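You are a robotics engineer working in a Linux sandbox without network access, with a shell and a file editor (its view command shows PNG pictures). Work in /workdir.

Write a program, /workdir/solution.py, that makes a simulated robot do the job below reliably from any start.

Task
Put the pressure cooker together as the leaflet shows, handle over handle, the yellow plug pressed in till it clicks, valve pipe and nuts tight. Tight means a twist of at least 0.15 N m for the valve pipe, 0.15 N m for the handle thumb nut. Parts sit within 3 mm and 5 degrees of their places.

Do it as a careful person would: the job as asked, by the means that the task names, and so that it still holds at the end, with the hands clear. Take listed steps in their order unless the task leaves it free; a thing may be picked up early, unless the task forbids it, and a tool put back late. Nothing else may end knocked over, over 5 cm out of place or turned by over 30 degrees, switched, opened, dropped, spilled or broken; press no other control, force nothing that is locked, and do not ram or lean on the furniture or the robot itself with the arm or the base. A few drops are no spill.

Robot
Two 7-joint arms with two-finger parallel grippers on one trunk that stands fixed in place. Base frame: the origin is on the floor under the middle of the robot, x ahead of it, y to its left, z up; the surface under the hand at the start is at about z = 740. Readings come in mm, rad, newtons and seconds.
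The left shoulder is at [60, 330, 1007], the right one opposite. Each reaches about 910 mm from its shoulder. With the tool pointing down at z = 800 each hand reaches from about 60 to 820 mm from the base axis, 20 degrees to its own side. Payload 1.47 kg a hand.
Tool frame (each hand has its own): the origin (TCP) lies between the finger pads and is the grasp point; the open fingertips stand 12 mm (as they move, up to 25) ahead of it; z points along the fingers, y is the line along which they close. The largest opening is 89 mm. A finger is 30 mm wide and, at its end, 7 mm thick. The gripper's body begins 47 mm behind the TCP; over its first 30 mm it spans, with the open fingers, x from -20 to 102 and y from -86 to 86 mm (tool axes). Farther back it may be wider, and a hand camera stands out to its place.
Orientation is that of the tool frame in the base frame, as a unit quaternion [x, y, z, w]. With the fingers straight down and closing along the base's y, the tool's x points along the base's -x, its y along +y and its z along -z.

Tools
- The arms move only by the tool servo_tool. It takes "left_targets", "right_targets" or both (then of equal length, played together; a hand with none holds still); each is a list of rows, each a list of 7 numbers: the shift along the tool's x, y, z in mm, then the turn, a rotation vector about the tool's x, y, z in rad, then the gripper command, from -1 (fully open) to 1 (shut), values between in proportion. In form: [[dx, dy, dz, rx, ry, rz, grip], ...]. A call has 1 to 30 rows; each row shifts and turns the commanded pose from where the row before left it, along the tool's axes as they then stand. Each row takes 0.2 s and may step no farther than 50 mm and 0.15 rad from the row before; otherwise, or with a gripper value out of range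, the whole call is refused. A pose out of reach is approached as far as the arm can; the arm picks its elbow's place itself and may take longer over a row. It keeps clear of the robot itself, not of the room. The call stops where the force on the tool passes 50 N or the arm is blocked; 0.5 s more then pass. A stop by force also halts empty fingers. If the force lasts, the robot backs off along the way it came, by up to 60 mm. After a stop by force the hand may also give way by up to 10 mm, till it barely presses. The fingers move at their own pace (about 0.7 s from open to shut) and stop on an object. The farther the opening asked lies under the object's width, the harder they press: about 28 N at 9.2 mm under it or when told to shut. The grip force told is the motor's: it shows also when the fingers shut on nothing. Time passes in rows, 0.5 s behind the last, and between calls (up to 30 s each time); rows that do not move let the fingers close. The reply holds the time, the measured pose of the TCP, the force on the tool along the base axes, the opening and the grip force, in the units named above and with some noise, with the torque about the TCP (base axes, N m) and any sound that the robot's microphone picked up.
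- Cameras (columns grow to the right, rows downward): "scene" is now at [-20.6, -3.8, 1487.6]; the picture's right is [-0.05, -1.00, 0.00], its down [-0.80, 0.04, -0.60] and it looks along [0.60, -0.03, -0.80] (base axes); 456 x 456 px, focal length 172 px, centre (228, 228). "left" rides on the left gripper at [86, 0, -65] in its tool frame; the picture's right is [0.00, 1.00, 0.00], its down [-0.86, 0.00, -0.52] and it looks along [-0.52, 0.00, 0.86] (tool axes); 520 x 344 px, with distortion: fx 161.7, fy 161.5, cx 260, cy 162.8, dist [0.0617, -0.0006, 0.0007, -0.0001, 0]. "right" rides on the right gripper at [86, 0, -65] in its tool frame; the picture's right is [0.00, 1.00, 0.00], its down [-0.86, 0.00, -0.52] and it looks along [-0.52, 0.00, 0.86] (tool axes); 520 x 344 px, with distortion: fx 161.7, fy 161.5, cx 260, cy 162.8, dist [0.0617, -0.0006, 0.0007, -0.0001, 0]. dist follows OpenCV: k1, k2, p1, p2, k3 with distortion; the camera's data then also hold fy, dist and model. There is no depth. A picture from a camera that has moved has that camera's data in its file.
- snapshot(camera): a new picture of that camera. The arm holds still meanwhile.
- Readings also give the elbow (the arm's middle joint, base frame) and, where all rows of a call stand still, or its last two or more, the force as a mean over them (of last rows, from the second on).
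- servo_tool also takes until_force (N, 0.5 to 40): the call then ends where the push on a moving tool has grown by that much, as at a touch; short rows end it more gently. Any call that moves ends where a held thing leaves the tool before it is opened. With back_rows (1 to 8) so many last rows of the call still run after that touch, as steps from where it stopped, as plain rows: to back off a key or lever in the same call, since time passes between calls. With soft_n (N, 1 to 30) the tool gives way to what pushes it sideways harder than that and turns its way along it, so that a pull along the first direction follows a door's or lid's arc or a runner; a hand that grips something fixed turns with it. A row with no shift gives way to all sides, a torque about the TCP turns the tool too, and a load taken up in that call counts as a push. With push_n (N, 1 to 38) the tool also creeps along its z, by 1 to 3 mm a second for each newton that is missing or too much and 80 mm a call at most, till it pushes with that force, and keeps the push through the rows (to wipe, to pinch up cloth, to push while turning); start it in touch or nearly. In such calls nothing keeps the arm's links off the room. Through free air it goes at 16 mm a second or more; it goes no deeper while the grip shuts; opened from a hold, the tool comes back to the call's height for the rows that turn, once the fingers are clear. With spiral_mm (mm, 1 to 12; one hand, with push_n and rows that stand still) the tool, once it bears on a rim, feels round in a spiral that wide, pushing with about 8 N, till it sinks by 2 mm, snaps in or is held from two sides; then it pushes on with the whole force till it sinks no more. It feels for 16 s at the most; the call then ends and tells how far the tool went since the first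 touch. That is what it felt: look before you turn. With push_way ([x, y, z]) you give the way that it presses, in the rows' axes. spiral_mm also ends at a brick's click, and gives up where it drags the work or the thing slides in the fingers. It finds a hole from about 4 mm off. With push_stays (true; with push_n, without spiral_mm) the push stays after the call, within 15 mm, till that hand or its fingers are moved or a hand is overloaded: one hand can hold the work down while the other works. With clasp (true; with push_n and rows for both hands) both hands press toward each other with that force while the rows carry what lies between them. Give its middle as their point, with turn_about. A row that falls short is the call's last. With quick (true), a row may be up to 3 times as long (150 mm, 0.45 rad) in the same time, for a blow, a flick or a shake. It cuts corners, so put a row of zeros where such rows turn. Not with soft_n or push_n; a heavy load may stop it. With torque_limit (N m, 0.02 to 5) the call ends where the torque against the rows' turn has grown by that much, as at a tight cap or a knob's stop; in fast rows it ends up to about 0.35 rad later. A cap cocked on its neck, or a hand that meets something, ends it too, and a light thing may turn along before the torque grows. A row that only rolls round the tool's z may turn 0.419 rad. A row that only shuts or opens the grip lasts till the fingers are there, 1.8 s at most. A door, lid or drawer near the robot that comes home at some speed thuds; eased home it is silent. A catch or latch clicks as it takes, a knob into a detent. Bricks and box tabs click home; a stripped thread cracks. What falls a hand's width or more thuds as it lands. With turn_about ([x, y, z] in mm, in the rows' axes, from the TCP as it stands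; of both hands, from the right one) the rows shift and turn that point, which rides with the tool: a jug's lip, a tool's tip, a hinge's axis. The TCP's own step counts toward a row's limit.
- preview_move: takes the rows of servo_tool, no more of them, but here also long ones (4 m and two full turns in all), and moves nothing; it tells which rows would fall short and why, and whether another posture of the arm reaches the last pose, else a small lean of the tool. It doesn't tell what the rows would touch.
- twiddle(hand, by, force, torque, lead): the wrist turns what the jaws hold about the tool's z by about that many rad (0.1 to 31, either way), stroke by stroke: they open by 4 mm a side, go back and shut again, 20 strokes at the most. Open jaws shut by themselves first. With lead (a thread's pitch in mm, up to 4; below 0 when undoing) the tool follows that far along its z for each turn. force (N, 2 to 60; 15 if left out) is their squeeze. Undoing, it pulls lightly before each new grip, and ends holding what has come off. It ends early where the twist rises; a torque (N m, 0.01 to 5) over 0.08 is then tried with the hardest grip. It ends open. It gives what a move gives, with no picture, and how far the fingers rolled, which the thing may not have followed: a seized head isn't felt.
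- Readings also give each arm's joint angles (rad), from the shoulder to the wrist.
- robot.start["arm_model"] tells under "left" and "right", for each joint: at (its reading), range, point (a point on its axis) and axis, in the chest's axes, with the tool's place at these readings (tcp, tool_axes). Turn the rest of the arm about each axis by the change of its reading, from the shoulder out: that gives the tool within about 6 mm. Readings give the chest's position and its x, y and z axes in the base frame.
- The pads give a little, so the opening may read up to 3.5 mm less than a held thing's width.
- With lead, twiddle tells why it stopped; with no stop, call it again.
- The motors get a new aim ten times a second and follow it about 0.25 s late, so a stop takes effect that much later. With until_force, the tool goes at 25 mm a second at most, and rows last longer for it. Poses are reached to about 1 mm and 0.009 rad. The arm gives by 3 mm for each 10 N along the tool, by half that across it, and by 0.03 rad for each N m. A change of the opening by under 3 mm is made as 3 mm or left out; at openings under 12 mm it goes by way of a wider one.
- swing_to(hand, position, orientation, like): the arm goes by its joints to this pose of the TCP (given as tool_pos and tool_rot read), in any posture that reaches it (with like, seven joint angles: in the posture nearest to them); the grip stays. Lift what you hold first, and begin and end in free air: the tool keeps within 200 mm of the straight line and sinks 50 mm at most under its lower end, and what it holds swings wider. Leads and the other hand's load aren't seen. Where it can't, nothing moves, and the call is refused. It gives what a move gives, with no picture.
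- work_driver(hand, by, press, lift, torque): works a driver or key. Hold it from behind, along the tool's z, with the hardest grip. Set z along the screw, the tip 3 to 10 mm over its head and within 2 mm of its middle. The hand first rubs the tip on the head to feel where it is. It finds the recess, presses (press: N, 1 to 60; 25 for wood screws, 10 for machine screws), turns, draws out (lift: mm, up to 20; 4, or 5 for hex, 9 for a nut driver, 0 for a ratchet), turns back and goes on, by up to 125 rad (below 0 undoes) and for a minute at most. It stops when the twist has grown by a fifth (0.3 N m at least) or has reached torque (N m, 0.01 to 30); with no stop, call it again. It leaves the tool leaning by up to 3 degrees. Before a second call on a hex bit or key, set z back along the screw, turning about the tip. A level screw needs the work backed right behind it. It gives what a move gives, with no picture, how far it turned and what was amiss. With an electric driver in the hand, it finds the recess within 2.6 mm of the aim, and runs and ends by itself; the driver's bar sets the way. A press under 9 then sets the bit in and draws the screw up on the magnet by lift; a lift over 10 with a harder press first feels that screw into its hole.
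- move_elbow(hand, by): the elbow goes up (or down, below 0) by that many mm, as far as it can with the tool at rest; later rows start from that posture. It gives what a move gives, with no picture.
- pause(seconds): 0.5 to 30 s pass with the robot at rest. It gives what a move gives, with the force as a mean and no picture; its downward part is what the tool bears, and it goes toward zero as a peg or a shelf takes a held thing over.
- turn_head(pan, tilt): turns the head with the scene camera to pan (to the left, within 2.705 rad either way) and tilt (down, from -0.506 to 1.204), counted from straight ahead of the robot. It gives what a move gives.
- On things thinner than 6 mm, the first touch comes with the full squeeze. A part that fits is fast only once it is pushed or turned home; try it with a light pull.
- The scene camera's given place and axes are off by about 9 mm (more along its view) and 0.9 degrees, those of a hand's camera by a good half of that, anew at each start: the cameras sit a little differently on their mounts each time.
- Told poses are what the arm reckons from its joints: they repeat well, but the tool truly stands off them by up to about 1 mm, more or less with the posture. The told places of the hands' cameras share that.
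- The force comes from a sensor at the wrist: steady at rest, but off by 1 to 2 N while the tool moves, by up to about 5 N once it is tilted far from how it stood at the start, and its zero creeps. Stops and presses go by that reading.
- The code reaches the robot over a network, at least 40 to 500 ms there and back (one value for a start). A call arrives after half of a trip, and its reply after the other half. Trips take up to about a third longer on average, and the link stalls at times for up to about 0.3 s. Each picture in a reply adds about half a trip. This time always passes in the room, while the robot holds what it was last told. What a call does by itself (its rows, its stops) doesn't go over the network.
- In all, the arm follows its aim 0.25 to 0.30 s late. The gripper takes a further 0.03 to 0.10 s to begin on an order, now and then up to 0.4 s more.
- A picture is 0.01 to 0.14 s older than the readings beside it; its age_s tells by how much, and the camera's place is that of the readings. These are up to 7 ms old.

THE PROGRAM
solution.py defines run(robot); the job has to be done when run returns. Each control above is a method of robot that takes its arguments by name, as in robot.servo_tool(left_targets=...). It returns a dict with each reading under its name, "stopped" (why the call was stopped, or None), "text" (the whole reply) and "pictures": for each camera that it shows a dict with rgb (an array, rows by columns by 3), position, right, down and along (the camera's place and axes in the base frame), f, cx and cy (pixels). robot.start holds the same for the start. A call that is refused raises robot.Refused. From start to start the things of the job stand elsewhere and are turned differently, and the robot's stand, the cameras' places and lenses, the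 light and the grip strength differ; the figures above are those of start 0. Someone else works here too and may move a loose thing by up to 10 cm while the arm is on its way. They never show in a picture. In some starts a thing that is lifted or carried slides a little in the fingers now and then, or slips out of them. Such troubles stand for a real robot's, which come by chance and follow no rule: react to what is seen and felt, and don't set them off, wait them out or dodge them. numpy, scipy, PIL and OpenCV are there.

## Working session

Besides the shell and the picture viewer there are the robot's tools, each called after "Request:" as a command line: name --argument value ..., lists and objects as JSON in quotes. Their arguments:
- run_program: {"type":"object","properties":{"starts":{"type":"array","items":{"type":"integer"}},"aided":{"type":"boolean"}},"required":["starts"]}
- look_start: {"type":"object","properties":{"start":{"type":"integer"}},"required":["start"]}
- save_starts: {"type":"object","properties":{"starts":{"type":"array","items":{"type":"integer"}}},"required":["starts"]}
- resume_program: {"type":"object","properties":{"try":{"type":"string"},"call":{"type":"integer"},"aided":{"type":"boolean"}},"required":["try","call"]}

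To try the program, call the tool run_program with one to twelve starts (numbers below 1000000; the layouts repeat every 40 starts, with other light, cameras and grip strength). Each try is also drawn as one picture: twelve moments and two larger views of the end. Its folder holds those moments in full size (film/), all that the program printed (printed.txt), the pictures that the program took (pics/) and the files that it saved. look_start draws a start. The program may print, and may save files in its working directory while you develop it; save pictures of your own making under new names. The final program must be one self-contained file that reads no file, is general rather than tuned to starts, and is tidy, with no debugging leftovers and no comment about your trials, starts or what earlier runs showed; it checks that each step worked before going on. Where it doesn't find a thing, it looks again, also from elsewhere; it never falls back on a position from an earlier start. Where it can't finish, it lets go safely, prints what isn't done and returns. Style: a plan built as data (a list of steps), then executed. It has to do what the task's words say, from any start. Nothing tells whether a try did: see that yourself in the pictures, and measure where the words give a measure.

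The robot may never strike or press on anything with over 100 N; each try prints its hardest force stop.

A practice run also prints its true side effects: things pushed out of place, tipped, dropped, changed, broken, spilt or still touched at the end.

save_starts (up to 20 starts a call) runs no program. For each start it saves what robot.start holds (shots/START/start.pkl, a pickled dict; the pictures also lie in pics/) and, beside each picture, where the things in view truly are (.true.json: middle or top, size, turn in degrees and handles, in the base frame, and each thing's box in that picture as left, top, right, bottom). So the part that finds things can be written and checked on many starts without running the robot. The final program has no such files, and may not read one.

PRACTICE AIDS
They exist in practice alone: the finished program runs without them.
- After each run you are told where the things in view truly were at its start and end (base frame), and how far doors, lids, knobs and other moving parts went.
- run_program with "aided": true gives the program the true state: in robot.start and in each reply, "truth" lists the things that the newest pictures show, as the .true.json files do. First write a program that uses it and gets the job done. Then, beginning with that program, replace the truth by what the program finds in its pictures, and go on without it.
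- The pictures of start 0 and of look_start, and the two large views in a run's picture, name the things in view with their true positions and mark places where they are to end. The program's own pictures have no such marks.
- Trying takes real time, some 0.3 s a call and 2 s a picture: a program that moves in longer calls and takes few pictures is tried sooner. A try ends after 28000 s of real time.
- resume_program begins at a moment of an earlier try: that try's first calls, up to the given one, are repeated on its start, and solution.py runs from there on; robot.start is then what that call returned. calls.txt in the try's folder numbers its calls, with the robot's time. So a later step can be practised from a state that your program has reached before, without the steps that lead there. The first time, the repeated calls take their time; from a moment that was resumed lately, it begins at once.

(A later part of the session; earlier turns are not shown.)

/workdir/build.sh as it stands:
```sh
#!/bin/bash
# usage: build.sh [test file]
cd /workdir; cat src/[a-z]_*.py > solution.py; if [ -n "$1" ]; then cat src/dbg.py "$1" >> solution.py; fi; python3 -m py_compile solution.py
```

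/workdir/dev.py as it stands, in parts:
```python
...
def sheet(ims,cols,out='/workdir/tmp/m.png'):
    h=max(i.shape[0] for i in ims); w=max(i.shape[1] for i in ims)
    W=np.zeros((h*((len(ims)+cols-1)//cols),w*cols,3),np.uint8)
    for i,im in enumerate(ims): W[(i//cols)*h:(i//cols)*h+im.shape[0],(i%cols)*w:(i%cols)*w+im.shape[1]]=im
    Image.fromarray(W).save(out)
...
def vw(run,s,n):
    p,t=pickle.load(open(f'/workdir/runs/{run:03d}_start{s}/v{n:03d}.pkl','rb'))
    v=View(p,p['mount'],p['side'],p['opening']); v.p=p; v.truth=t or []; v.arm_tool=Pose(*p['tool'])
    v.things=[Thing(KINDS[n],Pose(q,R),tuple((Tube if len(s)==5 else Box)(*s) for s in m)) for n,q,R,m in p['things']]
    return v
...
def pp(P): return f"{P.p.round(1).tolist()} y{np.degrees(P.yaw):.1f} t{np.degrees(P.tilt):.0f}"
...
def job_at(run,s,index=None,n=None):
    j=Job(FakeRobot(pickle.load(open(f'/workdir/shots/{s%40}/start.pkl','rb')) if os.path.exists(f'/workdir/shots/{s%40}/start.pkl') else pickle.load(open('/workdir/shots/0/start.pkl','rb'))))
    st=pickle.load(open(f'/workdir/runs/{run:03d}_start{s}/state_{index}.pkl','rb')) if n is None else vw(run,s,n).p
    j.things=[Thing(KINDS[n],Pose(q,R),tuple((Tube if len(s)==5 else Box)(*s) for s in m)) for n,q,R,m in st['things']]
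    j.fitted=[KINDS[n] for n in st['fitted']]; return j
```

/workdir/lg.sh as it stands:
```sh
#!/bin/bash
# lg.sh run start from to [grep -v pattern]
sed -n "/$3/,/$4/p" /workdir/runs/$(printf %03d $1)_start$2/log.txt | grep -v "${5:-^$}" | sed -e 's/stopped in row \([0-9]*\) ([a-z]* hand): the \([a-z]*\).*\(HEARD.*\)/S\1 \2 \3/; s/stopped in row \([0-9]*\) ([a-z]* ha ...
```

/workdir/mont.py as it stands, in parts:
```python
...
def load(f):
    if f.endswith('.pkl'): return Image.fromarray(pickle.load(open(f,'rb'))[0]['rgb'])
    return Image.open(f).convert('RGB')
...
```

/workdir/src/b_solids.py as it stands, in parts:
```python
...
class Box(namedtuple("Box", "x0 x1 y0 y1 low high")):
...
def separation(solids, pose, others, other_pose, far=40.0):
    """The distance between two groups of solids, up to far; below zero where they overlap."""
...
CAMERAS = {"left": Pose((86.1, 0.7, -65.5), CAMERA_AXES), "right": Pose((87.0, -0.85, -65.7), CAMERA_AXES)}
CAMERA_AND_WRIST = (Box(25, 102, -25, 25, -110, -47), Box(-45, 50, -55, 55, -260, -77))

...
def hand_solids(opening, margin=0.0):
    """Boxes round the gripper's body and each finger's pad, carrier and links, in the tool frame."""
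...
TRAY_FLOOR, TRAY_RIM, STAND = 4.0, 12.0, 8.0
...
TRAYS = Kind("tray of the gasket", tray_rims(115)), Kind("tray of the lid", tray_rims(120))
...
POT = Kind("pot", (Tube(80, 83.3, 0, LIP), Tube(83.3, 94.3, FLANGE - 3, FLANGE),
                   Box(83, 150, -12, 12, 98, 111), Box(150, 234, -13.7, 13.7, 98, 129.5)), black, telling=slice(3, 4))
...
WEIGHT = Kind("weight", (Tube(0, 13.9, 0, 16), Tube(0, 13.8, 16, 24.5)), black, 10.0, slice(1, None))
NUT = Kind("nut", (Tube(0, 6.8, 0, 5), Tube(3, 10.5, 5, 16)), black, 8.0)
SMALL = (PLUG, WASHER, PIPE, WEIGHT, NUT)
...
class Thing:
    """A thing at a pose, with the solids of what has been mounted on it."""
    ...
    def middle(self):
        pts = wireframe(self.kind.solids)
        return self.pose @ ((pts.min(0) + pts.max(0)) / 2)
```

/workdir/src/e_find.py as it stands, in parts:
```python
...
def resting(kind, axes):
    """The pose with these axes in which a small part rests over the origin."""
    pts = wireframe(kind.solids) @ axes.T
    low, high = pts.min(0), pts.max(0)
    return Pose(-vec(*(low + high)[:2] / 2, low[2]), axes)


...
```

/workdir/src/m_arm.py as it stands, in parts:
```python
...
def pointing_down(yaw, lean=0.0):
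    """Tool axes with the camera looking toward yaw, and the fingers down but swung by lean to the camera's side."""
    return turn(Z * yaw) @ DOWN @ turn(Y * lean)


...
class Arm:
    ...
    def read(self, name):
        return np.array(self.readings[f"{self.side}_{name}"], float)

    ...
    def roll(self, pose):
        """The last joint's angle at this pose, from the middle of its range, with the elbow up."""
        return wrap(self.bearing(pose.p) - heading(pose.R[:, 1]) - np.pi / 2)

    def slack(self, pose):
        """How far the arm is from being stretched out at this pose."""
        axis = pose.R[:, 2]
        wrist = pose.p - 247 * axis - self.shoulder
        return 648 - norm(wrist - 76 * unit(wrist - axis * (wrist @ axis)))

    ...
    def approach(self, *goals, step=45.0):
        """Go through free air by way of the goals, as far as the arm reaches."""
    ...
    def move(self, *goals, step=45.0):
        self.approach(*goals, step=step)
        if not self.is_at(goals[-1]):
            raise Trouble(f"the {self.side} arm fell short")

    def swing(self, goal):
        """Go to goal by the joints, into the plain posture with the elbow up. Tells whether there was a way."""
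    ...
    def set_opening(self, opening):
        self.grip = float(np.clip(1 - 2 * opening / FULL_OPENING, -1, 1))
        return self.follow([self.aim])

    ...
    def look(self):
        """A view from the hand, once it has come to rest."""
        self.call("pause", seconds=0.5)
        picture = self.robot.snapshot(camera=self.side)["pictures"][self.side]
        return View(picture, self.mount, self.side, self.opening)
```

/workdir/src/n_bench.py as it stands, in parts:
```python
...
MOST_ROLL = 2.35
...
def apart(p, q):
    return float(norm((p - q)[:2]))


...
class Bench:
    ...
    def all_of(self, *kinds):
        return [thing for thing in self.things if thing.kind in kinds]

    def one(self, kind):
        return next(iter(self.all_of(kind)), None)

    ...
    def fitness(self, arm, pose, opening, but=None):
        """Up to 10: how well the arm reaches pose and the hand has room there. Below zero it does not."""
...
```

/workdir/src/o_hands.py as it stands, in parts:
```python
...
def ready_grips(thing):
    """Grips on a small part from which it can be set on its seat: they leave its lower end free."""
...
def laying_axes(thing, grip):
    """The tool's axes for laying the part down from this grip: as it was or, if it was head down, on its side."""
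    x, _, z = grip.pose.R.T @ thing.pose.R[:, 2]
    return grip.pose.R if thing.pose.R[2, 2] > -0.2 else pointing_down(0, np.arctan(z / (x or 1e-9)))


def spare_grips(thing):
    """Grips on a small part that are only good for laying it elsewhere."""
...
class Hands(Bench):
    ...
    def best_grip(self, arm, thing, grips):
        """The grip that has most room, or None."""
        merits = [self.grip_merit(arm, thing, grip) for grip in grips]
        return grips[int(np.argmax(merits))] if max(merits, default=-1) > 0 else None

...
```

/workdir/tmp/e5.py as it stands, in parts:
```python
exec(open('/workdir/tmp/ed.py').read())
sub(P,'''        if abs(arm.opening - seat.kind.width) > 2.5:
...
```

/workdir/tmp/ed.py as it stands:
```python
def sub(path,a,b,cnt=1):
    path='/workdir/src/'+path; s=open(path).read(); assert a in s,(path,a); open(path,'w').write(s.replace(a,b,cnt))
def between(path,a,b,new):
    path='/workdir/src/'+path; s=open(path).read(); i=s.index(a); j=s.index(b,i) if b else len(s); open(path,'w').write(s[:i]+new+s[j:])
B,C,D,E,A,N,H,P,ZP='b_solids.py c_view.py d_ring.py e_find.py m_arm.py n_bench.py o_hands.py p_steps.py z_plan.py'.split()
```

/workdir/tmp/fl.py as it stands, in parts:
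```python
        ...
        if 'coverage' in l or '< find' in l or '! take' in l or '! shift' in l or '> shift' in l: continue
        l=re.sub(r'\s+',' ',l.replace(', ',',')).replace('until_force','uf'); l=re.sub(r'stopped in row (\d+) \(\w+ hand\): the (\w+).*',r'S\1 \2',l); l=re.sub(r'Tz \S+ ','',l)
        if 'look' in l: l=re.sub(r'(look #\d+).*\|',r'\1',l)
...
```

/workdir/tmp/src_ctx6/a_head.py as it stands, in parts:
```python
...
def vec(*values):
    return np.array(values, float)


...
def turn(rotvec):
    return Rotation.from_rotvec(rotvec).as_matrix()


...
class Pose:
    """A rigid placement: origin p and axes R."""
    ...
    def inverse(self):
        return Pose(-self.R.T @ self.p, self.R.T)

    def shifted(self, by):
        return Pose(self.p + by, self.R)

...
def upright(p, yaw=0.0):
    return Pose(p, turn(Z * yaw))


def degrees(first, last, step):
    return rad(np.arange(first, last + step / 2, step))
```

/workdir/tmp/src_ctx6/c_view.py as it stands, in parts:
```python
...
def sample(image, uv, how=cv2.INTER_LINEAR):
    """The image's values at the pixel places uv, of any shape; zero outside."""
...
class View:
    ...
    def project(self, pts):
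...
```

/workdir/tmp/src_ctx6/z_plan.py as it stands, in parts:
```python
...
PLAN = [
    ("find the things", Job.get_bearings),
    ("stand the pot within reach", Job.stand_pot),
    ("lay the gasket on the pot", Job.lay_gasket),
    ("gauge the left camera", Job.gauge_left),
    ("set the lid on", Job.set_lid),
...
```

View /workdir/tmp/m.png

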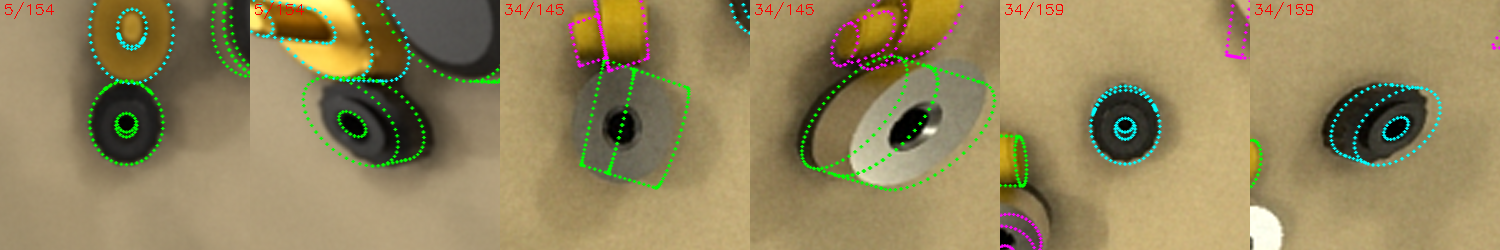

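```bash
cd /workdir; cat > tmp/hd.py <<'E'
exec(open('dev.py').read())
from collections import Counter
for s,n,kind,p in ((5,154,NUT,(557.8,-231,760)),(34,145,WEIGHT,(591.7,-220.9,768.5)),(34,159,NUT,(624.9,-260.6,760))):
    j=job_at(47,s,n=n); arm=j.arms['right']
    th=min(j.all_of(*SMALL),key=lambda t:apart(t.middle,vec(*p))); th.kind=kind; th.pose=Pose(p,turn(Z*np.pi)@turn(Y*np.pi))
    gs=spare_grips(th); grip=j.best_grip(arm,th,gs)
    print(s,len(gs),grip and (pp(grip.pose),np.degrees(np.arcsin(grip.pose.R[2,0])).round()), [ (t.kind.name,t.middle.round()) for t in j.all_of(*SMALL,POT,TRAYS[0])])
    if not grip: continue
    tray, held = j.one(TRAYS[0]).pose, grip.pose.inverse() @ th.pose
    rest = resting(kind, laying_axes(th, grip) @ held.R); print('rest',pp(rest), 'tool',pp(rest@held.inverse()),(rest@held.inverse()).R[:,2])
    C=Counter()
    for x, y, yaw in product(range(-120, 71, 38), (-66, -22, 22, 66), degrees(0, 330, 30)):
        pose=upright(tray @ vec(x, y, TRAY_FLOOR), yaw) @ rest
        laid, tool = Thing(kind, pose), pose @ held.inverse()
        ready = min(ready_grips(laid), key=lambda ready: abs(arm.roll(ready.pose)))
        why=[]
        if abs(arm.roll(ready.pose)) + 0.5>MOST_ROLL: why.append('rroll')
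        if abs(arm.roll(tool))>MOST_ROLL: why.append('troll')
        if any(apart(other.middle, laid.middle) < 45 for other in j.all_of(*SMALL) if other is not th): why.append('near')
        if not why:
            if arm.slack(tool)<0: why.append('slack')
            for t in j.things:
                if t is not th and separation(hand_solids(grip.opening)+CAMERA_AND_WRIST,tool,t.solids,t.pose,12.)<1.5: why.append(t.kind.name)
            if j.fitness(arm, ready.pose, ready.opening, th)<0: why.append('ready')
        C[tuple(why)]+=1
    print(C)
E
python3 tmp/hd.py
```

```text
5 24 ('[559.9, -231.0, 772.9] y-0.0 t156', np.float64(-24.0)) [('pot', array([505.,  90., 805.])), ('tray of the gasket', array([ 613., -242.,  748.])), ('washer', array([ 632., -207.,  746.])), ('plug', array([ 592., -292.,  752.])), ('weight', array([ 584., -270.,  756.])), ('nut', array([ 492., -255.,  754.])), ('valve pipe', array([ 580., -233.,  759.])), ('nut', array([ 558., -231.,  752.]))]
rest [8.0, -0.0, 10.5] y180.0 t90 tool [20.9, 0.0, 12.6] y180.0 t114 [-0.91 -0.   -0.41]
Counter({('near',): 95, ('rroll', 'troll', 'near'): 42, ('rroll', 'troll'): 35, ('rroll', 'near'): 19, ('rroll',): 17, ('tray of the gasket',): 10, ('tray of the gasket', 'nut'): 4, ('rests', 'plug', 'weight', 'nut', 'valve pipe'): 4, ('rests', 'plug', 'weight', 'valve pipe', 'ready'): 4, ('tray of the gasket', 'nut', 'ready'): 3, ('pot', 'tray of the gasket', 'rests', 'gasket', 'lid', 'ready'): 3, ('rests', 'washer', 'plug', 'weight', 'valve pipe', 'ready'): 3, ('pot', 'tray of the gasket', 'gasket', 'lid'): 2, ('tray of the gasket', 'ready'): 2, ('tray of the gasket', 'weight', 'nut', 'valve pipe', 'ready'): 2, ('rests', 'weight', 'nut', 'valve pipe', 'ready'): 2, ('pot', 'rests', 'gasket', 'lid'): 2, ('pot', 'rests',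 'gasket', 'lid', 'washer', 'weight', 'valve pipe'): 2, ('tray of the gasket', 'rests', 'plug', 'weight'): 2, ('pot', 'rests', 'gasket', 'lid', 'valve pipe'): 2, ('tray of the gasket', 'rests', 'weight', 'valve pipe'): 2, ('rests',): 2, ('pot', 'gasket', 'lid', 'weight', 'nut', 'valve pipe'): 1, ('pot', 'tray of the gasket', 'gasket', 'lid', 'ready'): 1, ('nut',): 1, ('tray of the gasket', 'weight', 'nut'): 1, ('rests', 'plug', 'weight', 'nut', 'valve pipe', 'ready'): 1, ('pot', 'tray of the gasket', 'ready'): 1, ('tray of the gasket', 'nut', 'valve pipe', 'ready'): 1, ('rests', 'washer', 'plug', 'weight', 'nut', 'valve pipe', 'ready'): 1, ('pot', 'rests', 'gasket', 'lid', 'plug', 'weight', 'valve pipe'): 1, ('tray of the gasket', 'rests', 'plug', 'weight', 'nut', 'valve pipe'): 1, ('tray of the gasket', 'rests'): 1, ('rests', 'washer', 'plug', 'weight', 'nut', 'valve pipe'): 1, ('rests', 'plug'): 1, ('rests', 'washer', 'ready'): 1, ('tray of the gasket', 'rests', 'plug', 'weight', 'valve pipe'): 1, ('tray of the gasket', 'rests', 'plug', 'weight', 'ready'): 1, ('rests', 'plug', 'weight', 'valve pipe'): 1, ('rests', 'washer', 'weight', 'valve pipe'): 1, ('tray of the gasket', 'rests', 'plug'): 1, ('slack', 'pot', 'rests', 'gasket', 'lid'): 1, ('pot', 'tray of the gasket', 'rests', 'gasket', 'lid', 'washer'): 1, ('pot', 'tray of the gasket', 'rests', 'gasket', 'lid', 'washer', 'weight', 'valve pipe', 'ready'): 1, ('rests', 'washer', 'weight', 'valve pipe', 'ready'): 1, ('rests', 'plug', 'weight'): 1, ('slack', 'pot', 'tray of the gasket', 'gasket', 'lid', 'ready'): 1, ('pot', 'tray of the gasket', 'rests', 'gasket', 'lid', 'washer', 'ready'): 1, ('tray of the gasket', 'rests', 'washer', 'weight', 'valve pipe', 'ready'): 1, ('rests', 'washer'): 1, ('slack', 'tray of the gasket',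 'rests'): 1})
34 48 ('[593.7, -220.9, 781.4] y-0.0 t156', np.float64(-24.0)) [('pot', array([522., 142., 805.])), ('tray of the gasket', array([ 667., -240.,  748.])), ('nut', array([546., -67., 748.])), ('nut', array([ 625., -260.,  752.])), ('plug', array([ 673., -210.,  752.])), ('weight', array([ 592., -221.,  756.])), ('plug', array([ 613., -215.,  752.]))]
rest [12.3, -0.0, 13.9] y180.0 t90 tool [25.1, 0.0, 15.9] y180.0 t114 [-0.91 -0.   -0.41]
Counter({('near',): 73, ('rroll', 'troll'): 44, ('rroll', 'troll', 'near'): 33, ('tray of the gasket',): 31, ('rroll',): 23, ('rroll', 'near'): 14, ('rests', 'nut', 'plug', 'ready'): 6, ('tray of the gasket', 'ready'): 5, ('tray of the gasket', 'rests', 'ready'): 5, ('rests', 'nut', 'plug'): 4, ('tray of the gasket', 'rests'): 4, ('nut', 'plug'): 3, ('rests', 'plug'): 3, ('rests', 'plug', 'ready'): 3, ('rests',): 3, ('rests', 'nut', 'plug', 'plug', 'ready'): 3, ('tray of the gasket', 'plug'): 2, ('pot', 'tray of the gasket', 'gasket', 'lid'): 2, ('tray of the gasket', 'nut', 'plug'): 2, ('pot', 'tray of the gasket', 'gasket', 'lid', 'nut'): 2, ('rests', 'nut', 'plug', 'plug'): 2, ('slack', 'rests', 'plug'): 2, ('tray of the gasket', 'rests', 'nut'): 2, ('slack', 'tray of the gasket', 'rests', 'ready'): 2, ('pot', 'tray of the gasket', 'gasket', 'lid', 'plug'): 1, ('nut', 'plug', 'ready'): 1, ('tray of the gasket', 'nut', 'plug', 'ready'): 1, ('tray of the gasket', 'nut'): 1, ('rests', 'lid', 'nut', 'plug'): 1, ('slack', 'rests', 'ready'): 1, ('tray of the gasket', 'rests', 'nut', 'ready'): 1, ('rests', 'plug', 'plug'): 1, ('slack', 'rests'): 1, ('pot', 'tray of the gasket', 'rests', 'gasket', 'lid', 'plug'): 1, ('tray of the gasket', 'rests', 'nut', 'plug', 'plug', 'ready'): 1, ('pot', 'tray of the gasket', 'rests', 'gasket',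 'lid', 'ready'): 1, ('pot', 'tray of the gasket', 'rests', 'gasket', 'lid', 'plug', 'ready'): 1, ('tray of the gasket', 'rests', 'plug', 'plug', 'ready'): 1, ('slack', 'tray of the gasket', 'rests'): 1})
34 24 ('[633.7, -265.7, 772.9] y-30.0 t156', np.float64(-24.0)) [('pot', array([522., 142., 805.])), ('tray of the gasket', array([ 667., -240.,  748.])), ('plug', array([ 673., -210.,  752.])), ('nut', array([546., -67., 748.])), ('nut', array([ 583., -218.,  752.])), ('nut', array([ 625., -261.,  752.])), ('plug', array([ 613., -216.,  752.]))]
rest [8.0, -0.0, 10.5] y-90.0 t90 tool [20.9, -0.0, 20.6] y180.0 t114 [-0.91 -0.   -0.41]
Counter({('near',): 75, ('rroll', 'troll'): 42, ('rroll', 'troll', 'near'): 35, ('rroll',): 26, ('tray of the gasket',): 18, ('rests',): 13, (): 11, ('rroll', 'near'): 10, ('rests', 'ready'): 7, ('tray of the gasket', 'rests', 'ready'): 4, ('rests', 'plug', 'ready'): 4, ('tray of the gasket', 'rests'): 3, ('ready',): 2, ('tray of the gasket', 'ready'): 2, ('rests', 'nut', 'plug'): 2, ('rests', 'nut'): 2, ('rests', 'plug'): 2, ('slack', 'plug'): 2, ('plug', 'ready'): 2, ('slack', 'ready'): 2, ('slack', 'rests'): 2, ('rests', 'plug', 'plug', 'ready'): 2, ('pot', 'tray of the gasket', 'gasket', 'lid', 'nut', 'plug'): 1, ('pot', 'gasket', 'lid', 'nut'): 1, ('pot', 'tray of the gasket', 'gasket', 'lid'): 1, ('tray of the gasket', 'nut'): 1, ('tray of the gasket', 'nut', 'plug'): 1, ('nut',): 1, ('rests', 'nut', 'ready'): 1, ('pot', 'gasket', 'lid', 'plug', 'nut', 'plug', 'ready'): 1, ('pot', 'rests', 'gasket', 'lid', 'nut', 'plug'): 1, ('nut', 'plug'): 1, ('nut', 'ready'): 1, ('pot', 'gasket', 'lid', 'plug', 'plug'): 1, ('pot', 'gasket', 'lid', 'plug', 'plug', 'ready'): 1, ('plug',): 1, ('rests', 'plug', 'nut'): 1, ('slack', 'rests', 'ready'):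 1, ('pot', 'rests', 'gasket', 'lid', 'plug'): 1, ('pot', 'tray of the gasket', 'rests', 'gasket', 'lid', 'ready'): 1, ('pot', 'tray of the gasket', 'rests', 'gasket', 'lid', 'plug', 'ready'): 1, ('tray of the gasket', 'rests', 'plug', 'ready'): 1})
```

```bash
cd /workdir; sed -n '/look #109 /,/could not be taken/p' runs/047_start32/log.txt | grep -v "coverage\|small\|< find" | sed -e 's/stopped in row \([0-9]*\) ([a-z]* hand): the \([a-z]*\).*/S\1 \2/; s/  */ /g; s/, /,/g; s/{}//; s/until_force/uf/; s/Tz [-0-9.]* //' | sed -e 's/\(look #[0-9]* \).*\(pipe[^ ]*\).*/\1\2/' | cut -c1-140 | head -90
```

```text
1041.0 look #109 pipe[592,-332,925]y-18t3
1042.7 > swing [591.2,-331.8,857.4] y11.1 t172
1047.9 . right swung [ 591.6 -332.2 918. ] F [-0.5 0.2 -0.1] w 21.4 
1049.2 < swing True
1049.2 !!!!! the robot refused: row 3 steps farther than a row can; nothing moved
1049.2 > back_off
1051.3 . right  [ 594.8 -330.8 936.9] F [-0.7 0.2 0. ] w 39.6 HEARD thud
1051.3 > find valve pipe
1055.5 look #110 pipe[597,-331,753]y172t116
1062.1 look #111 pipe[597,-331,753]y172t116
1062.1 identify plug [599.6,-352.4,751.9] y-12.4 t90 [ 609.1 -354.5 751.9]
1067.4 look #112 pipe[597,-331,753]y172t116
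1074.7 look #113 right [530.2,-226.6,822.5] y0.1 t180 w 39.6 | 
1074.7 identify valve pipe [583.6,-333.9,759.8] y-166.2 t116 [ 596.4 -330.8 753.4]
1081.2 look #114 pipe[597,-331,753]y172t116
1087.5 look #115 pipe[597,-331,753]y172t116
1087.5 identify plug [599.6,-352.2,751.9] y-13.5 t90 [ 609.1 -354.5 751.9]
1094.5 look #116 pipe[597,-331,753]y172t116
1102.1 look #117 right [559.2,-228.6,821.2] y0.2 t180 w 39.6 | 
1102.1 identify nut [626.1,-332.2,744.0] y0.0 t0 [ 626.1 -332.2 752. ]
1102.1 > shift right nut [626.1,-332.2,744.0] y0.0 t0 ([624.2,-333.3,781.7] y30.0 t156,31.00,21.00)
1102.1 > take right nut [626.1,-332.2,744.0] y0.0 t0 ([624.2,-333.3,781.7] y30.0 t156,31.00,21.00)
1106.4 . right  [ 559.2 -228.6 821.1] F [-0.3 0.3 0.2] w 30.7 
1111.8 look #118 pipe[597,-331,753]y172t116
1114.7 . right {'uf': 5} [ 624.1 -333.6 784.5] F [-0.4 0.2 0.3] w 30.7 
1119.3 . right {'uf': 4} [ 625.1 -332.9 781.3] F [-0.8 0. 0.1] w 30.7 
1120.6 . right  [ 624.9 -332.7 781.4] F [-0.7 0.2 0.2] w 21.4 
1120.6 < take [-14.1,0.0,34.7] y32.4 t156
1122.1 > lay_down [685.3,-353.9,744.0] y-0.0 t0
1128.6 . right {'uf': 3} [ 684.3 -354.5 781.5] F [-1. 0. 0.5] w 21.4 S13 force
1129.9 . right  [ 684.3 -354.5 781.4] F [-0.8 -0.1 0.2] w 30.4 
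1131.2 > find valve pipe
1135.9 look #119 pipe[597,-331,753]y172t116
1142.6 look #120 right [529.0,-226.0,823.2] y0.1 t180 w 30.4 | 
1142.6 identify valve pipe [583.6,-334.0,759.8] y-166.1 t116 [ 596.4 -330.8 753.4]
1150.7 look #121 pipe[597,-331,753]y172t116
1156.7 look #122 pipe[597,-331,753]y172t116
1156.7 identify plug [599.6,-352.4,751.9] y-13.2 t90 [ 609.1 -354.6 751.9]
1156.7 > shift right plug [599.6,-352.4,751.9] y-13.2 t90 ([622.9,-357.8,772.9] y-13.2 t156,25.80,15.80)
1156.7 > take right plug [599.6,-352.4,751.9] y-13.2 t90 ([622.9,-357.8,772.9] y-13.2 t156,25.80,15.80)
1160.2 . right  [ 541.9 -251.1 822.2] F [-0.1 0.2 0.3] w 25.7 
1164.8 look #123 pipe[597,-331,753]y172t116
1167.7 . right {'uf': 5} [ 622.9 -357.2 776.3] F [-0.2 0.2 -0.3] w 25.7 
1175.0 . right {'uf': 3} [ 622.3 -357.5 772. ] F [-0.5 -0.2 0.7] w 25.7 S4 force
1176.3 . right  [ 622.3 -357.5 772.1] F [-0.4 -0.3 0.4] w 15.2 
1176.3 < take [-13.0,0.0,27.9] y0.6 t114
1177.8 > lay_down [485.2,-393.8,751.9] y-14.8 t90
1185.5 . right {'uf': 3} [ 508.3 -399.6 772.4] F [-0.6 -0.2 0.4] w 15.2 S13 force
1186.9 . right  [ 508.3 -399.6 772.3] F [-0.5 0. -0.1] w 26.1 
1188.2 > find valve pipe
1192.7 look #124 pipe[597,-331,753]y172t116
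1199.5 look #125 right [530.5,-226.4,822.6] y0.3 t180 w 26.1 | 
1199.5 identify valve pipe [583.5,-333.8,759.8] y-166.4 t116 [ 596.3 -330.7 753.4]
1206.3 look #126 pipe[597,-331,753]y172t116
1213.6 look #127 right [506.9,-256.1,824.6] y-0.1 t180 w 26.1 | 
1213.6 identify weight [572.3,-361.4,744.0] y0.0 t0 [ 572.3 -361.4 756.2]
1213.6 > shift right weight [572.3,-361.4,744.0] y0.0 t0 ([567.9,-364.0,771.2] y30.0 t168,37.80,27.80)
1213.6 > take right weight [572.3,-361.4,744.0] y0.0 t0 ([567.9,-364.0,771.2] y30.0 t168,37.80,27.80)
1217.4 . right  [ 506.9 -256.1 824.6] F [-0.5 0. 0.5] w 38.0 
1222.0 look #128 pipe[597,-331,753]y172t116
1224.9 . right {'uf': 5} [ 567.6 -363.6 773.5] F [-0.3 0.3 0.2] w 38.0 
1231.7 . right {'uf': 4} [ 568.5 -363.5 771.6] F [-0.7 0. 0.2] w 38.0 
1233.0 . right  [ 568.5 -363.5 771.9] F [-0.8 0.2 0.3] w 28.1 
1233.0 < take [-1.6,0.0,28.2] y30.6 t168
1234.5 > lay_down [533.3,-353.1,744.0] y-90.0 t0
1242.4 . right {'uf': 3} [ 530.8 -349.5 772.2] F [-0.1 0.1 0.4] w 28.1 S12 force
1243.7 . right  [ 530.8 -349.5 772.2] F [-0.1 0.1 0.3] w 38.3 
1245.0 > find valve pipe
1250.2 look #129 pipe[597,-331,753]y172t116
1257.7 look #130 right [530.8,-226.5,824.3] y0.0 t180 w 38.3 | 
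1257.7 identify valve pipe [583.5,-333.7,759.8] y-166.2 t116 [ 596.3 -330.5 753.4]
1257.7 > shift right valve pipe [583.5,-333.7,759.8] y-166.2 t116 ([581.8,-334.1,777.7] y13.8 t180,31.80,21.80)
1257.7 > take right valve pipe [583.5,-333.7,759.8] y-166.2 t116 ([581.8,-334.1,777.7] y13.8 t180,31.80,21.80)
1261.9 . right  [ 529.5 -226.6 822.9] F [-0.2 0.4 -0.1] w 32.3 
1266.9 look #131 pipe[597,-331,753]y172t116
1269.8 . right {'uf': 5} [ 581.8 -334.3 780.4] F [-0.5 0. 0.3] w 32.3 
1276.9 . right {'uf': 3} [ 581.6 -333.9 775.2] F [-0.3 0. 0.3] w 32.3 
1278.4 . right  [ 581.6 -333.9 775.5] F [-0.4 0.2 0.5] w 21.4 
1278.4 < take [1.9,0.0,15.7] y179.4 t64
1279.9 > lay_down [519.0,-265.1,754.9] y18.3 t90
1286.2 . right {'uf': 3} [ 510.7 -265.4 772.6] F [-0.6 0.2 0.5] w 21.4 S10 force
1287.5 . right  [ 510.7 -265.3 772.6] F [-0.6 0.5 0.1] w 32.0 
1288.8 !!!!! the valve pipe could not be taken up
```

```bash
cd /workdir; python3 tmp/fl.py 47 5/59 34/105 34/131 34/148 34/157 34/162 | cut -c1-160
```

```text
-- 5/59
 510.1 identify nut [510.8,-136.8,744.0] y0.0 t0 [ 510.8 -136.8 752. ]
 510.1 > take right nut [510.8,-136.8,744.0] y0.0 t0 ([510.8,-146.9,781.7] y-90.0 t156,31.00,21.00)
 513.7 . right {} [ 505.5 -261. 821.2] F [ 0. -0.5 -0.3] w 30.8 
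 521.3 look #59 nut[511,-137,752]y35t0 nut[527,-245,752]y14t0
 524.1 . right {'uf': 5} [ 511.1 -147.3 785.1] F [-0.1 -0.7 -0.4] w 30.8 
 526.4 . right {'uf': 4} [ 510.8 -146.8 781.7] F [ 0. -0.3 -0.5] w 30.8 
 527.9 . right {} [ 512.6 -147.7 785.3] F [ 0.2 -1.9 5.4] w 0.0 
 527.9 !!!!! the fingers missed the nut
-- 34/105
 860.8 identify nut [545.2,-66.9,740.0] y0.0 t0 [545.2 -66.9 748. ]
 860.8 > take right nut [545.2,-66.9,740.0] y0.0 t0 ([545.2,-66.9,772.9] y-90.0 t180,37.00,21.00)
 863.2 . right {} [ 540.2 -192.3 817.1] F [ 0.2 -0.3 -0.6] w 36.8 
 870.0 look #105 washer[615,-43,750]y-58t90 nut[545,-67,748]y-170t0
 872.3 . right {'uf': 5} [545.1 -67.3 787.5] F [-0.5 -1.1 0.1] w 36.8 S6 force
 872.3 !!!!! the fingers met something on their way to the nut
-- 34/131
1084.2 identify nut [545.6,-67.2,740.0] y0.0 t0 [545.6 -67.2 748. ]
1084.2 > take right nut [545.6,-67.2,740.0] y0.0 t0 ([545.6,-67.2,772.9] y-90.0 t180,37.00,21.00)
1086.2 . right {} [ 540.5 -192.5 817.8] F [ 0.2 -0.1 -0.8] w 36.8 
1093.0 look #131 washer[615,-43,750]y-58t90 nut[545,-67,748]y-170t0
1095.3 . right {'uf': 5} [545.5 -67.4 787.3] F [ 0.5 0.2 -0.2] w 36.8 S6 force
1095.3 !!!!! the fingers met something on their way to the nut
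-- 34/148
1229.9 identify weight [591.0,-221.2,768.5] y180.0 t180 [ 591. -221.2 756.2]
1229.9 > take right weight [591.0,-221.2,768.5] y180.0 t180 ([593.0,-221.2,772.6] y-0.0 t156,37.80,27.80)
1232.4 . right {} [ 525.5 -116.3 826.3] F [ 0.2 0. -1. ] w 36.8 
1237.1 look #148 weight[591,-219,757]y-69t180 plug[613,-216,752]y7t90 nut[625,-260,752]y-31t180
1237.1 !!!!! the weight is no longer where it was seen
-- 34/157
1286.6 identify nut [545.5,-67.2,740.0] y0.0 t0 [545.5 -67.2 748. ]
1286.6 > take right nut [545.5,-67.2,740.0] y0.0 t0 ([545.5,-67.2,772.9] y-90.0 t180,37.00,21.00)
1288.5 . right {} [ 540.6 -192.3 816.9] F [ 0.3 0.2 -0.8] w 36.8 
1295.4 look #157 washer[615,-43,750]y-58t90 nut[545,-67,748]y-170t0
1297.7 . right {'uf': 5} [545.9 -67.8 787.4] F [ 0.3 -0.6 -0.2] w 36.8 S6 force
1297.7 !!!!! the fingers met something on their way to the nut
-- 34/162
1323.4 identify nut [545.7,-67.1,740.0] y0.0 t0 [545.7 -67.1 748. ]
1323.4 > take right nut [545.7,-67.1,740.0] y0.0 t0 ([545.7,-67.1,772.9] y-90.0 t180,37.00,21.00)
1332.3 look #162 washer[615,-43,750]y-58t90 nut[545,-67,748]y-170t0
1334.7 . right {'uf': 5} [546. -66.9 787.7] F [-0.1 -0.2 -0.6] w 36.8 S5 force
1334.7 !!!!! the fingers met something on their way to the nut
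```

View /workdir/tmp/m.png

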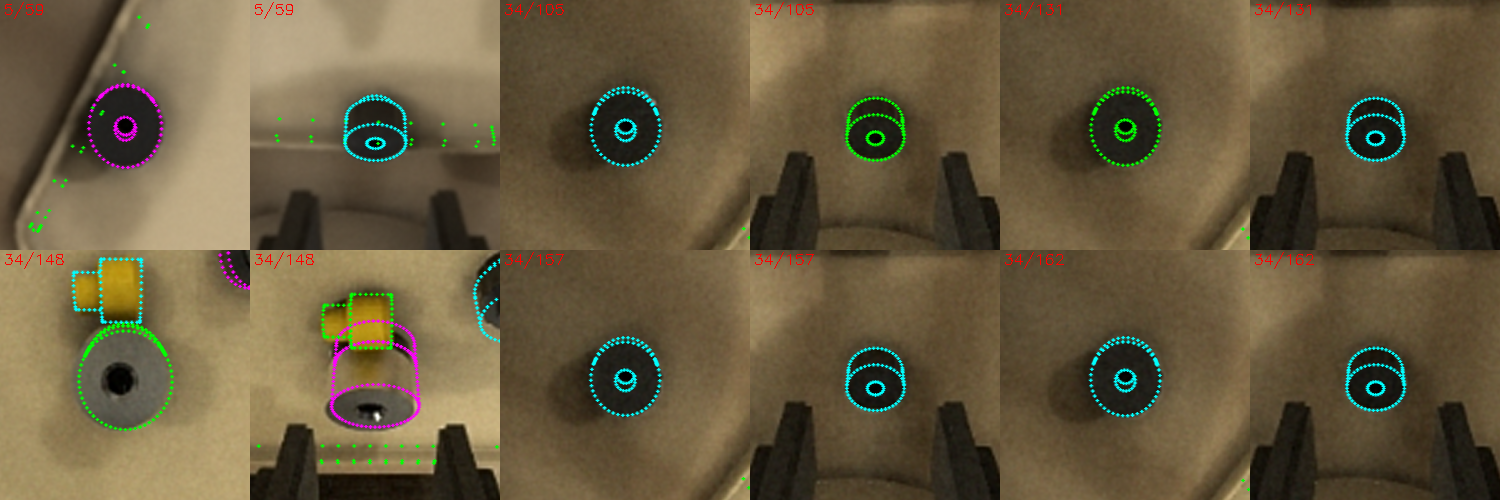

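```bash
cd /workdir; cat > tmp/fg.py <<'E'

def fingers(job):
    L,R=job.arms['left'],job.arms['right']
    axes=np.stack([Z,np.cross(-Y,Z),-Y],1)
    goal=Pose((480,60,1090),axes)
    R.move(Pose((480,-200,1020),pointing_down(np.pi)))
    L.move(Pose((450,330,1050),pointing_down(np.pi)))
    L.swing(goal.shifted(Y*100)); L.approach(goal)
    for opening,yaw in ((30,np.pi),(30,np.pi/2),(30,np.pi*3/2)):
        R.set_opening(opening); R.approach(Pose((480,-200,960),pointing_down(yaw))); R.approach(Pose((480,-100,960),pointing_down(yaw)))
        v=L.look(); pickle.dump((R.tool.p,R.tool.R,R.opening),open(f'r{STATE["n"]}.pkl','wb')); print(STATE['n'],pp(L.tool),pp(R.tool),R.opening)
PLAN[:]=[('fingers',fingers),('x',lambda j:0)]
TRIES=1
E
./build.sh tmp/fg.py
```

```text
(no output)
```

Request:
run_program --starts '[32]' --aided true

```text
start 32: the program ran to its end; ended at 43 s after 21 calls; force stops 0; side effects: none; picture: runs/049_start32/film.png
truly, at the start (base frame, mm): small pressure cooker pot middle [622.0, -53.0, 805.0], turned -3.0 degrees; lid gasket middle [665.0, -335.0, 756.0], turned -90.0 degrees; small pressure cooker lid middle [653.0, 365.0, 767.0], turned 109.0 degrees; valve washer middle [690.0, -300.0, 753.0], turned -90.0 degrees; valve weight middle [625.0, -335.0, 757.0], turned -90.0 degrees; lid handle middle [469.0, 356.0, 753.0], turned -90.0 degrees; safety plug middle [517.0, -289.0, 752.0], turned 8.0 degrees; valve pipe middle [685.0, -370.0, 759.0], turned -90.0 degrees; handle thumb nut middle [509.0, -184.0, 748.0], turned -2.0 degrees; handle thumb nut middle [521.0, -329.0, 752.0], turned 119.0 degrees
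truly, at the end (base frame, mm): small pressure cooker pot middle [622.0, -53.0, 805.0], turned -3.0 degrees; lid gasket middle [665.0, -335.0, 756.0], turned -90.0 degrees; small pressure cooker lid middle [653.0, 365.0, 767.0], turned 109.0 degrees; valve washer middle [690.0, -300.0, 753.0], turned -90.0 degrees; valve weight middle [625.0, -335.0, 757.0], turned -90.0 degrees; lid handle middle [469.0, 356.0, 753.0], turned -90.0 degrees; safety plug middle [517.0, -289.0, 752.0], turned 8.0 degrees; valve pipe middle [685.0, -370.0, 759.0], turned -90.0 degrees; handle thumb nut middle [521.0, -329.0, 752.0], turned 119.0 degrees; beige tray middle [615.0, -335.0, 746.0], turned -90.0 degrees
1 [479.1, 60.5, 1089.9] y0.1 t90 [479.6, -99.4, 959.6] y0.2 t180 30.0
2 [479.1, 60.5, 1089.9] y-45.0 t90 [479.3, -99.6, 959.6] y-90.1 t180 30.0
3 [479.1, 60.5, 1089.9] y0.1 t90 [480.2, -99.6, 959.5] y90.2 t180 30.0
The pressure cooker is put together.
```

```bash
cd /workdir; cat > tmp/fv.py <<'E'
exec(open('dev.py').read())
ims=[]
for n in (1,2):
    v=vw(49,32,n); p,R,o=pickle.load(open(f'runs/049_start32/r{n}.pkl','rb')); T=Pose(p,R)
    k=2.4
    a,b=np.meshgrid(np.arange(-130,130,1/k),np.arange(-260,40,1/k))
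    eye=T.inverse()@v.camera.p
    P=np.stack([a,0*a,b],-1) if n==1 else np.stack([0*a,a,b],-1)
    im=sample(v.rgb,v.project(T@P),cv2.INTER_CUBIC); im=(255*(np.clip(im,0,255)/255)**(1/1.6)).astype(np.uint8).copy()
    for t in range(-120,121,20): cv2.line(im,(int((t+130)*k),0),(int((t+130)*k),12),(0,255,0),1); cv2.putText(im,str(t),(int((t+130)*k)+2,22),0,0.35,(0,255,0))
    for t in range(-240,35,20): cv2.line(im,(0,int((t+260)*k)),(12,int((t+260)*k)),(0,255,0),1); cv2.putText(im,str(t),(14,int((t+260)*k)+4),0,0.35,(0,255,0))
    for s in hand_solids(o)+CAMERA_AND_WRIST:
        lo,hi=(s.x0,s.x1) if n==1 else (s.y0,s.y1)
        cv2.rectangle(im,(int((lo+130)*k),int((s.low+260)*k)),(int((hi+130)*k),int((s.high+260)*k)),(255,0,255),1)
    print(n,o,eye)
    ims.append(im)
sheet(ims,2)
E
python3 tmp/fv.py
```

```text
1 30.0 [   0.53 -225.53 -215.95]
2 30.0 [-226.21    0.51 -215.44]
```

View /workdir/tmp/m.png

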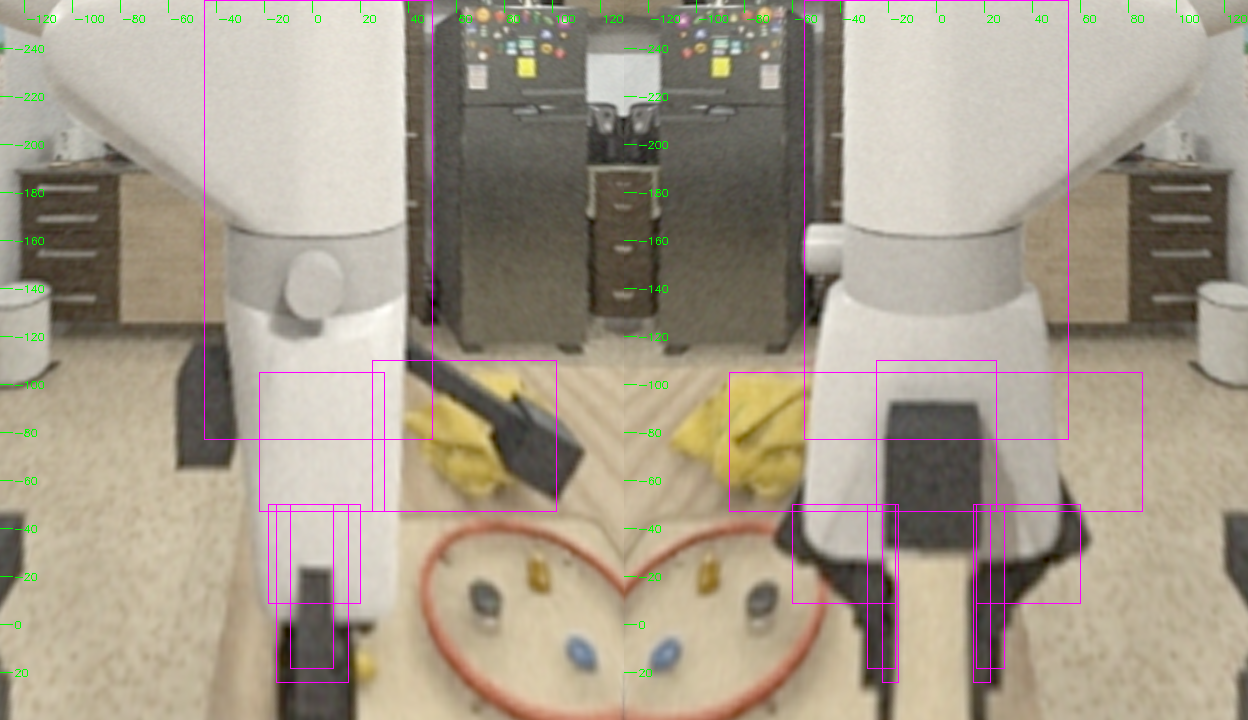

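```bash
cd /workdir; cat > tmp/e6.py <<'E'
exec(open('tmp/ed.py').read())
sub(B,'''CAMERA_AND_WRIST = (Box(25, 102, -25, 25, -110, -47), Box(-45, 50, -55, 55, -260, -77))''',
'''CAMERA_AND_WRIST = (Box(25, 102, -25, 25, -110, -47), Box(-55, -20, -24, 24, -125, -77), Box(-42, 45, -55, 55, -260, -77))''')
E
python3 tmp/e6.py; W=170 ./lg.sh 47 32 "== lay the gasket" "> take" "fit \|spot_turn" | head -50; grep -l "no room to take the gasket" runs/04[4-7]*/printed.txt
```

```text
 94.8 ===== lay the gasket on the pot
 94.8 > find pot
 98.8 look #12 right [455.6,-7.1,997.2] y30.1 t180 w 50.5 | 
 98.8 < find pot [539.7,-20.8,740.0] y119.7 t0
 98.8 > find gasket
 106.1 look #13 right [692.3,-396.1,880.6] y114.1 t180 w 50.5 | 
 114.9 look #14 right [692.0,-273.8,880.1] y-115.1 t180 w 50.5 | 
 121.0 look #15 right [596.6,-335.6,880.4] y-0.3 t180 w 50.5 | 
 121.0 < find gasket [665.2,-335.9,752.3] y0.0 t2
 121.0 > take right gasket [665.2,-335.9,752.3] y0.0 t2 ([752.1,-313.2,776.9] y-75.0 t178,30,8.30)
 177.4 ===== lay the gasket on the pot
 177.4 > find pot
 181.4 look #22 right [455.0,-7.1,996.1] y29.8 t180 w 20.1 | 
 181.4 < find pot [540.0,-20.6,740.0] y119.8 t0
 181.4 > find gasket
 187.6 look #23 right [573.1,-80.3,985.9] y117.2 t180 w 20.1 | 
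 195.0 look #24 right [499.6,30.2,985.6] y-51.8 t180 w 20.1 | 
 200.2 look #25 right [486.4,-58.6,985.3] y32.6 t180 w 20.1 | 
 200.2 < find gasket [541.9,-20.8,857.2] y0.0 t1
 200.2 ===== gauge the left camera
 200.2 > gauge left [540. -20.6 857. ]
 208.0 . left  [499.7 -20.8 942.3] F [ 0.3 -0.1 -0.1] Tz 0.01 w 88.8 
 209.3 look #26 left [499.7,-20.6,942.2] y-70.0 t180 w 88.8 | gasket[541,-20,861]y-89t0
 216.0 look #27 left [500.2,-20.2,941.9] y70.0 t180 w 88.8 | gasket[541,-20,861]y-89t0
 220.9 look #28 left [419.8,49.3,951.7] y-0.0 t180 w 88.8 | 
 224.7 look #29 left [420.0,-90.4,951.6] y-0.0 t180 w 88.8 | 
 228.5 look #30 left [439.9,-20.7,1031.7] y-0.0 t180 w 88.8 | 
 228.5 < gauge [541.5 -19.5 857. ]
 228.5 > survey
 234.2 look #31 left [560.4,328.5,1028.6] y-0.0 t160 w 88.8 | 
 237.7 . right  [ 559.8 -322.8 1028.9] F [-1. -0.1 0.4] Tz 0.01 w 20.1 
 239.1 look #32 right [559.9,-322.9,1028.9] y0.0 t160 w 20.1 | 
 242.5 . left  [ 400.6 450.1 1020. ] F [ 0.3 0. -0.4] Tz -0.01 w 88.8 
 246.0 . right  [ 581.1 -1.4 1058.6] F [-0.6 -0.2 0. ] Tz 0.02 w 20.1 
 247.3 look #33 right [582.1,-1.3,1058.7] y0.0 t160 w 20.1 | 
 247.3 small 
 247.3 small weight[510.6,-179.1,752.2]t0 washer[689.0,-300.8,753.5]t0 plug[515.3,-287.7,751.9]t90
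 247.3 small weight[624.4,-335.4,756.2]t0 nut[508.9,-184.7,748.0]t0 nut[520.3,-329.6,752.0]t0 washer[689.0,-300.5,753.5]t0 plug[684.0,-369.8,753.8]t0 plug[516.7,-288.0,75
 247.3 ===== set the lid on
 247.3 > find pot left
 261.4 . left  [455. -2.9 997.2] F [ 0.4 0.3 -0.4] Tz -0.01 w 88.8 
 262.8 look #34 left [455.0,-3.0,997.2] y28.5 t180 w 88.8 | 
 262.8 < find pot [541.4,-19.8,740.0] y120.1 t0
 262.8 > find lid left
 271.3 look #35 left [579.5,372.2,893.0] y19.6 t180 w 88.8 | 
 271.3 < find lid [661.0,342.8,744.0] y108.9 t0
 271.3 > take left lid [661.0,342.8,744.0] y108.9 t0 ([661.0,342.8,791.6] y-71.1 t180,56,27.90)
runs/044_start24/printed.txt
runs/044_start27/printed.txt
runs/044_start28/printed.txt
runs/047_start32/printed.txt
```

```bash
cd /workdir; W=170 ./lg.sh 47 32 "take right gasket" "177.4 ====" "fit \|spot_turn" | head -40
```

```text
 121.0 > take right gasket [665.2,-335.9,752.3] y0.0 t2 ([752.1,-313.2,776.9] y-75.0 t178,30,8.30)
 123.5 . right  [ 596.6 -335.5 880.4] F [-0.9 -0.6 -0.1] Tz 0.01 w 30.4 
 129.5 look #16 right [752.0,-313.1,808.4] y-75.1 t179 w 30.4 | gasket[665,-335,756]y-90t0 washer[690,-300,753]y-90t0 pipe[685,-370,759]y-90t0
 132.2 . right {uf: 5} [ 751.7 -313.1 780.3] F [-0.9 -0.4 -0.1] Tz 0.01 w 30.4 
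 134.6 . right {uf: 4} [ 751.9 -313.1 776.5] F [-0.6 -0.5 0.1] Tz 0.01 w 30.4 
 136.1 . right  [ 752. -313. 776.9] F [-0.4 -0.4 0.3] Tz 0.0 w 8.9 
 136.1 < take [0.5,89.6,25.4] y-75.0 t180
 142.1 look #17 right [625.6,2.8,916.8] y-75.0 t180 w 8.9 | gasket[540,-20,895]y-89t2
 150.9 . right {uf: 3} [626.6 3. 887.1] F [-0.4 -0.4 0.3] Tz 0.02 w 8.9 S8 force
 152.2 . right  [626.5 3. 887.1] F [-0.5 -0.3 0.1] Tz 0.02 w 20.1 
 153.5 > find pot
 158.8 look #18 right [454.4,-7.4,997.4] y29.7 t180 w 20.1 | 
 158.8 < find pot [539.8,-20.8,740.0] y119.8 t0
 158.8 > find gasket
 164.8 look #19 right [571.3,-80.3,984.2] y117.5 t180 w 20.1 | 
 172.2 look #20 right [498.5,30.5,985.1] y-51.8 t180 w 20.1 | 
 177.4 look #21 right [483.5,-58.4,985.4] y32.7 t180 w 20.1 | 
 177.4 < find gasket [541.9,-21.3,857.1] y0.0 t2
 177.4 !!!!! lay the gasket on the pot Trouble(there is no room to take the gasket)
 177.4 > recover
 177.4 > back_off
 177.4 ===== lay the gasket on the pot
 177.4 > find pot
 181.4 look #22 right [455.0,-7.1,996.1] y29.8 t180 w 20.1 | 
 181.4 < find pot [540.0,-20.6,740.0] y119.8 t0
 181.4 > find gasket
 187.6 look #23 right [573.1,-80.3,985.9] y117.2 t180 w 20.1 | 
 195.0 look #24 right [499.6,30.2,985.6] y-51.8 t180 w 20.1 | 
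 200.2 look #25 right [486.4,-58.6,985.3] y32.6 t180 w 20.1 | 
 200.2 < find gasket [541.9,-20.8,857.2] y0.0 t1
 200.2 ===== gauge the left camera
 200.2 > gauge left [540. -20.6 857. ]
 208.0 . left  [499.7 -20.8 942.3] F [ 0.3 -0.1 -0.1] Tz 0.01 w 88.8 
 209.3 look #26 left [499.7,-20.6,942.2] y-70.0 t180 w 88.8 | gasket[541,-20,861]y-89t0
 216.0 look #27 left [500.2,-20.2,941.9] y70.0 t180 w 88.8 | gasket[541,-20,861]y-89t0
 220.9 look #28 left [419.8,49.3,951.7] y-0.0 t180 w 88.8 | 
 224.7 look #29 left [420.0,-90.4,951.6] y-0.0 t180 w 88.8 | 
 228.5 look #30 left [439.9,-20.7,1031.7] y-0.0 t180 w 88.8 | 
 228.5 < gauge [541.5 -19.5 857. ]
 228.5 > survey
```

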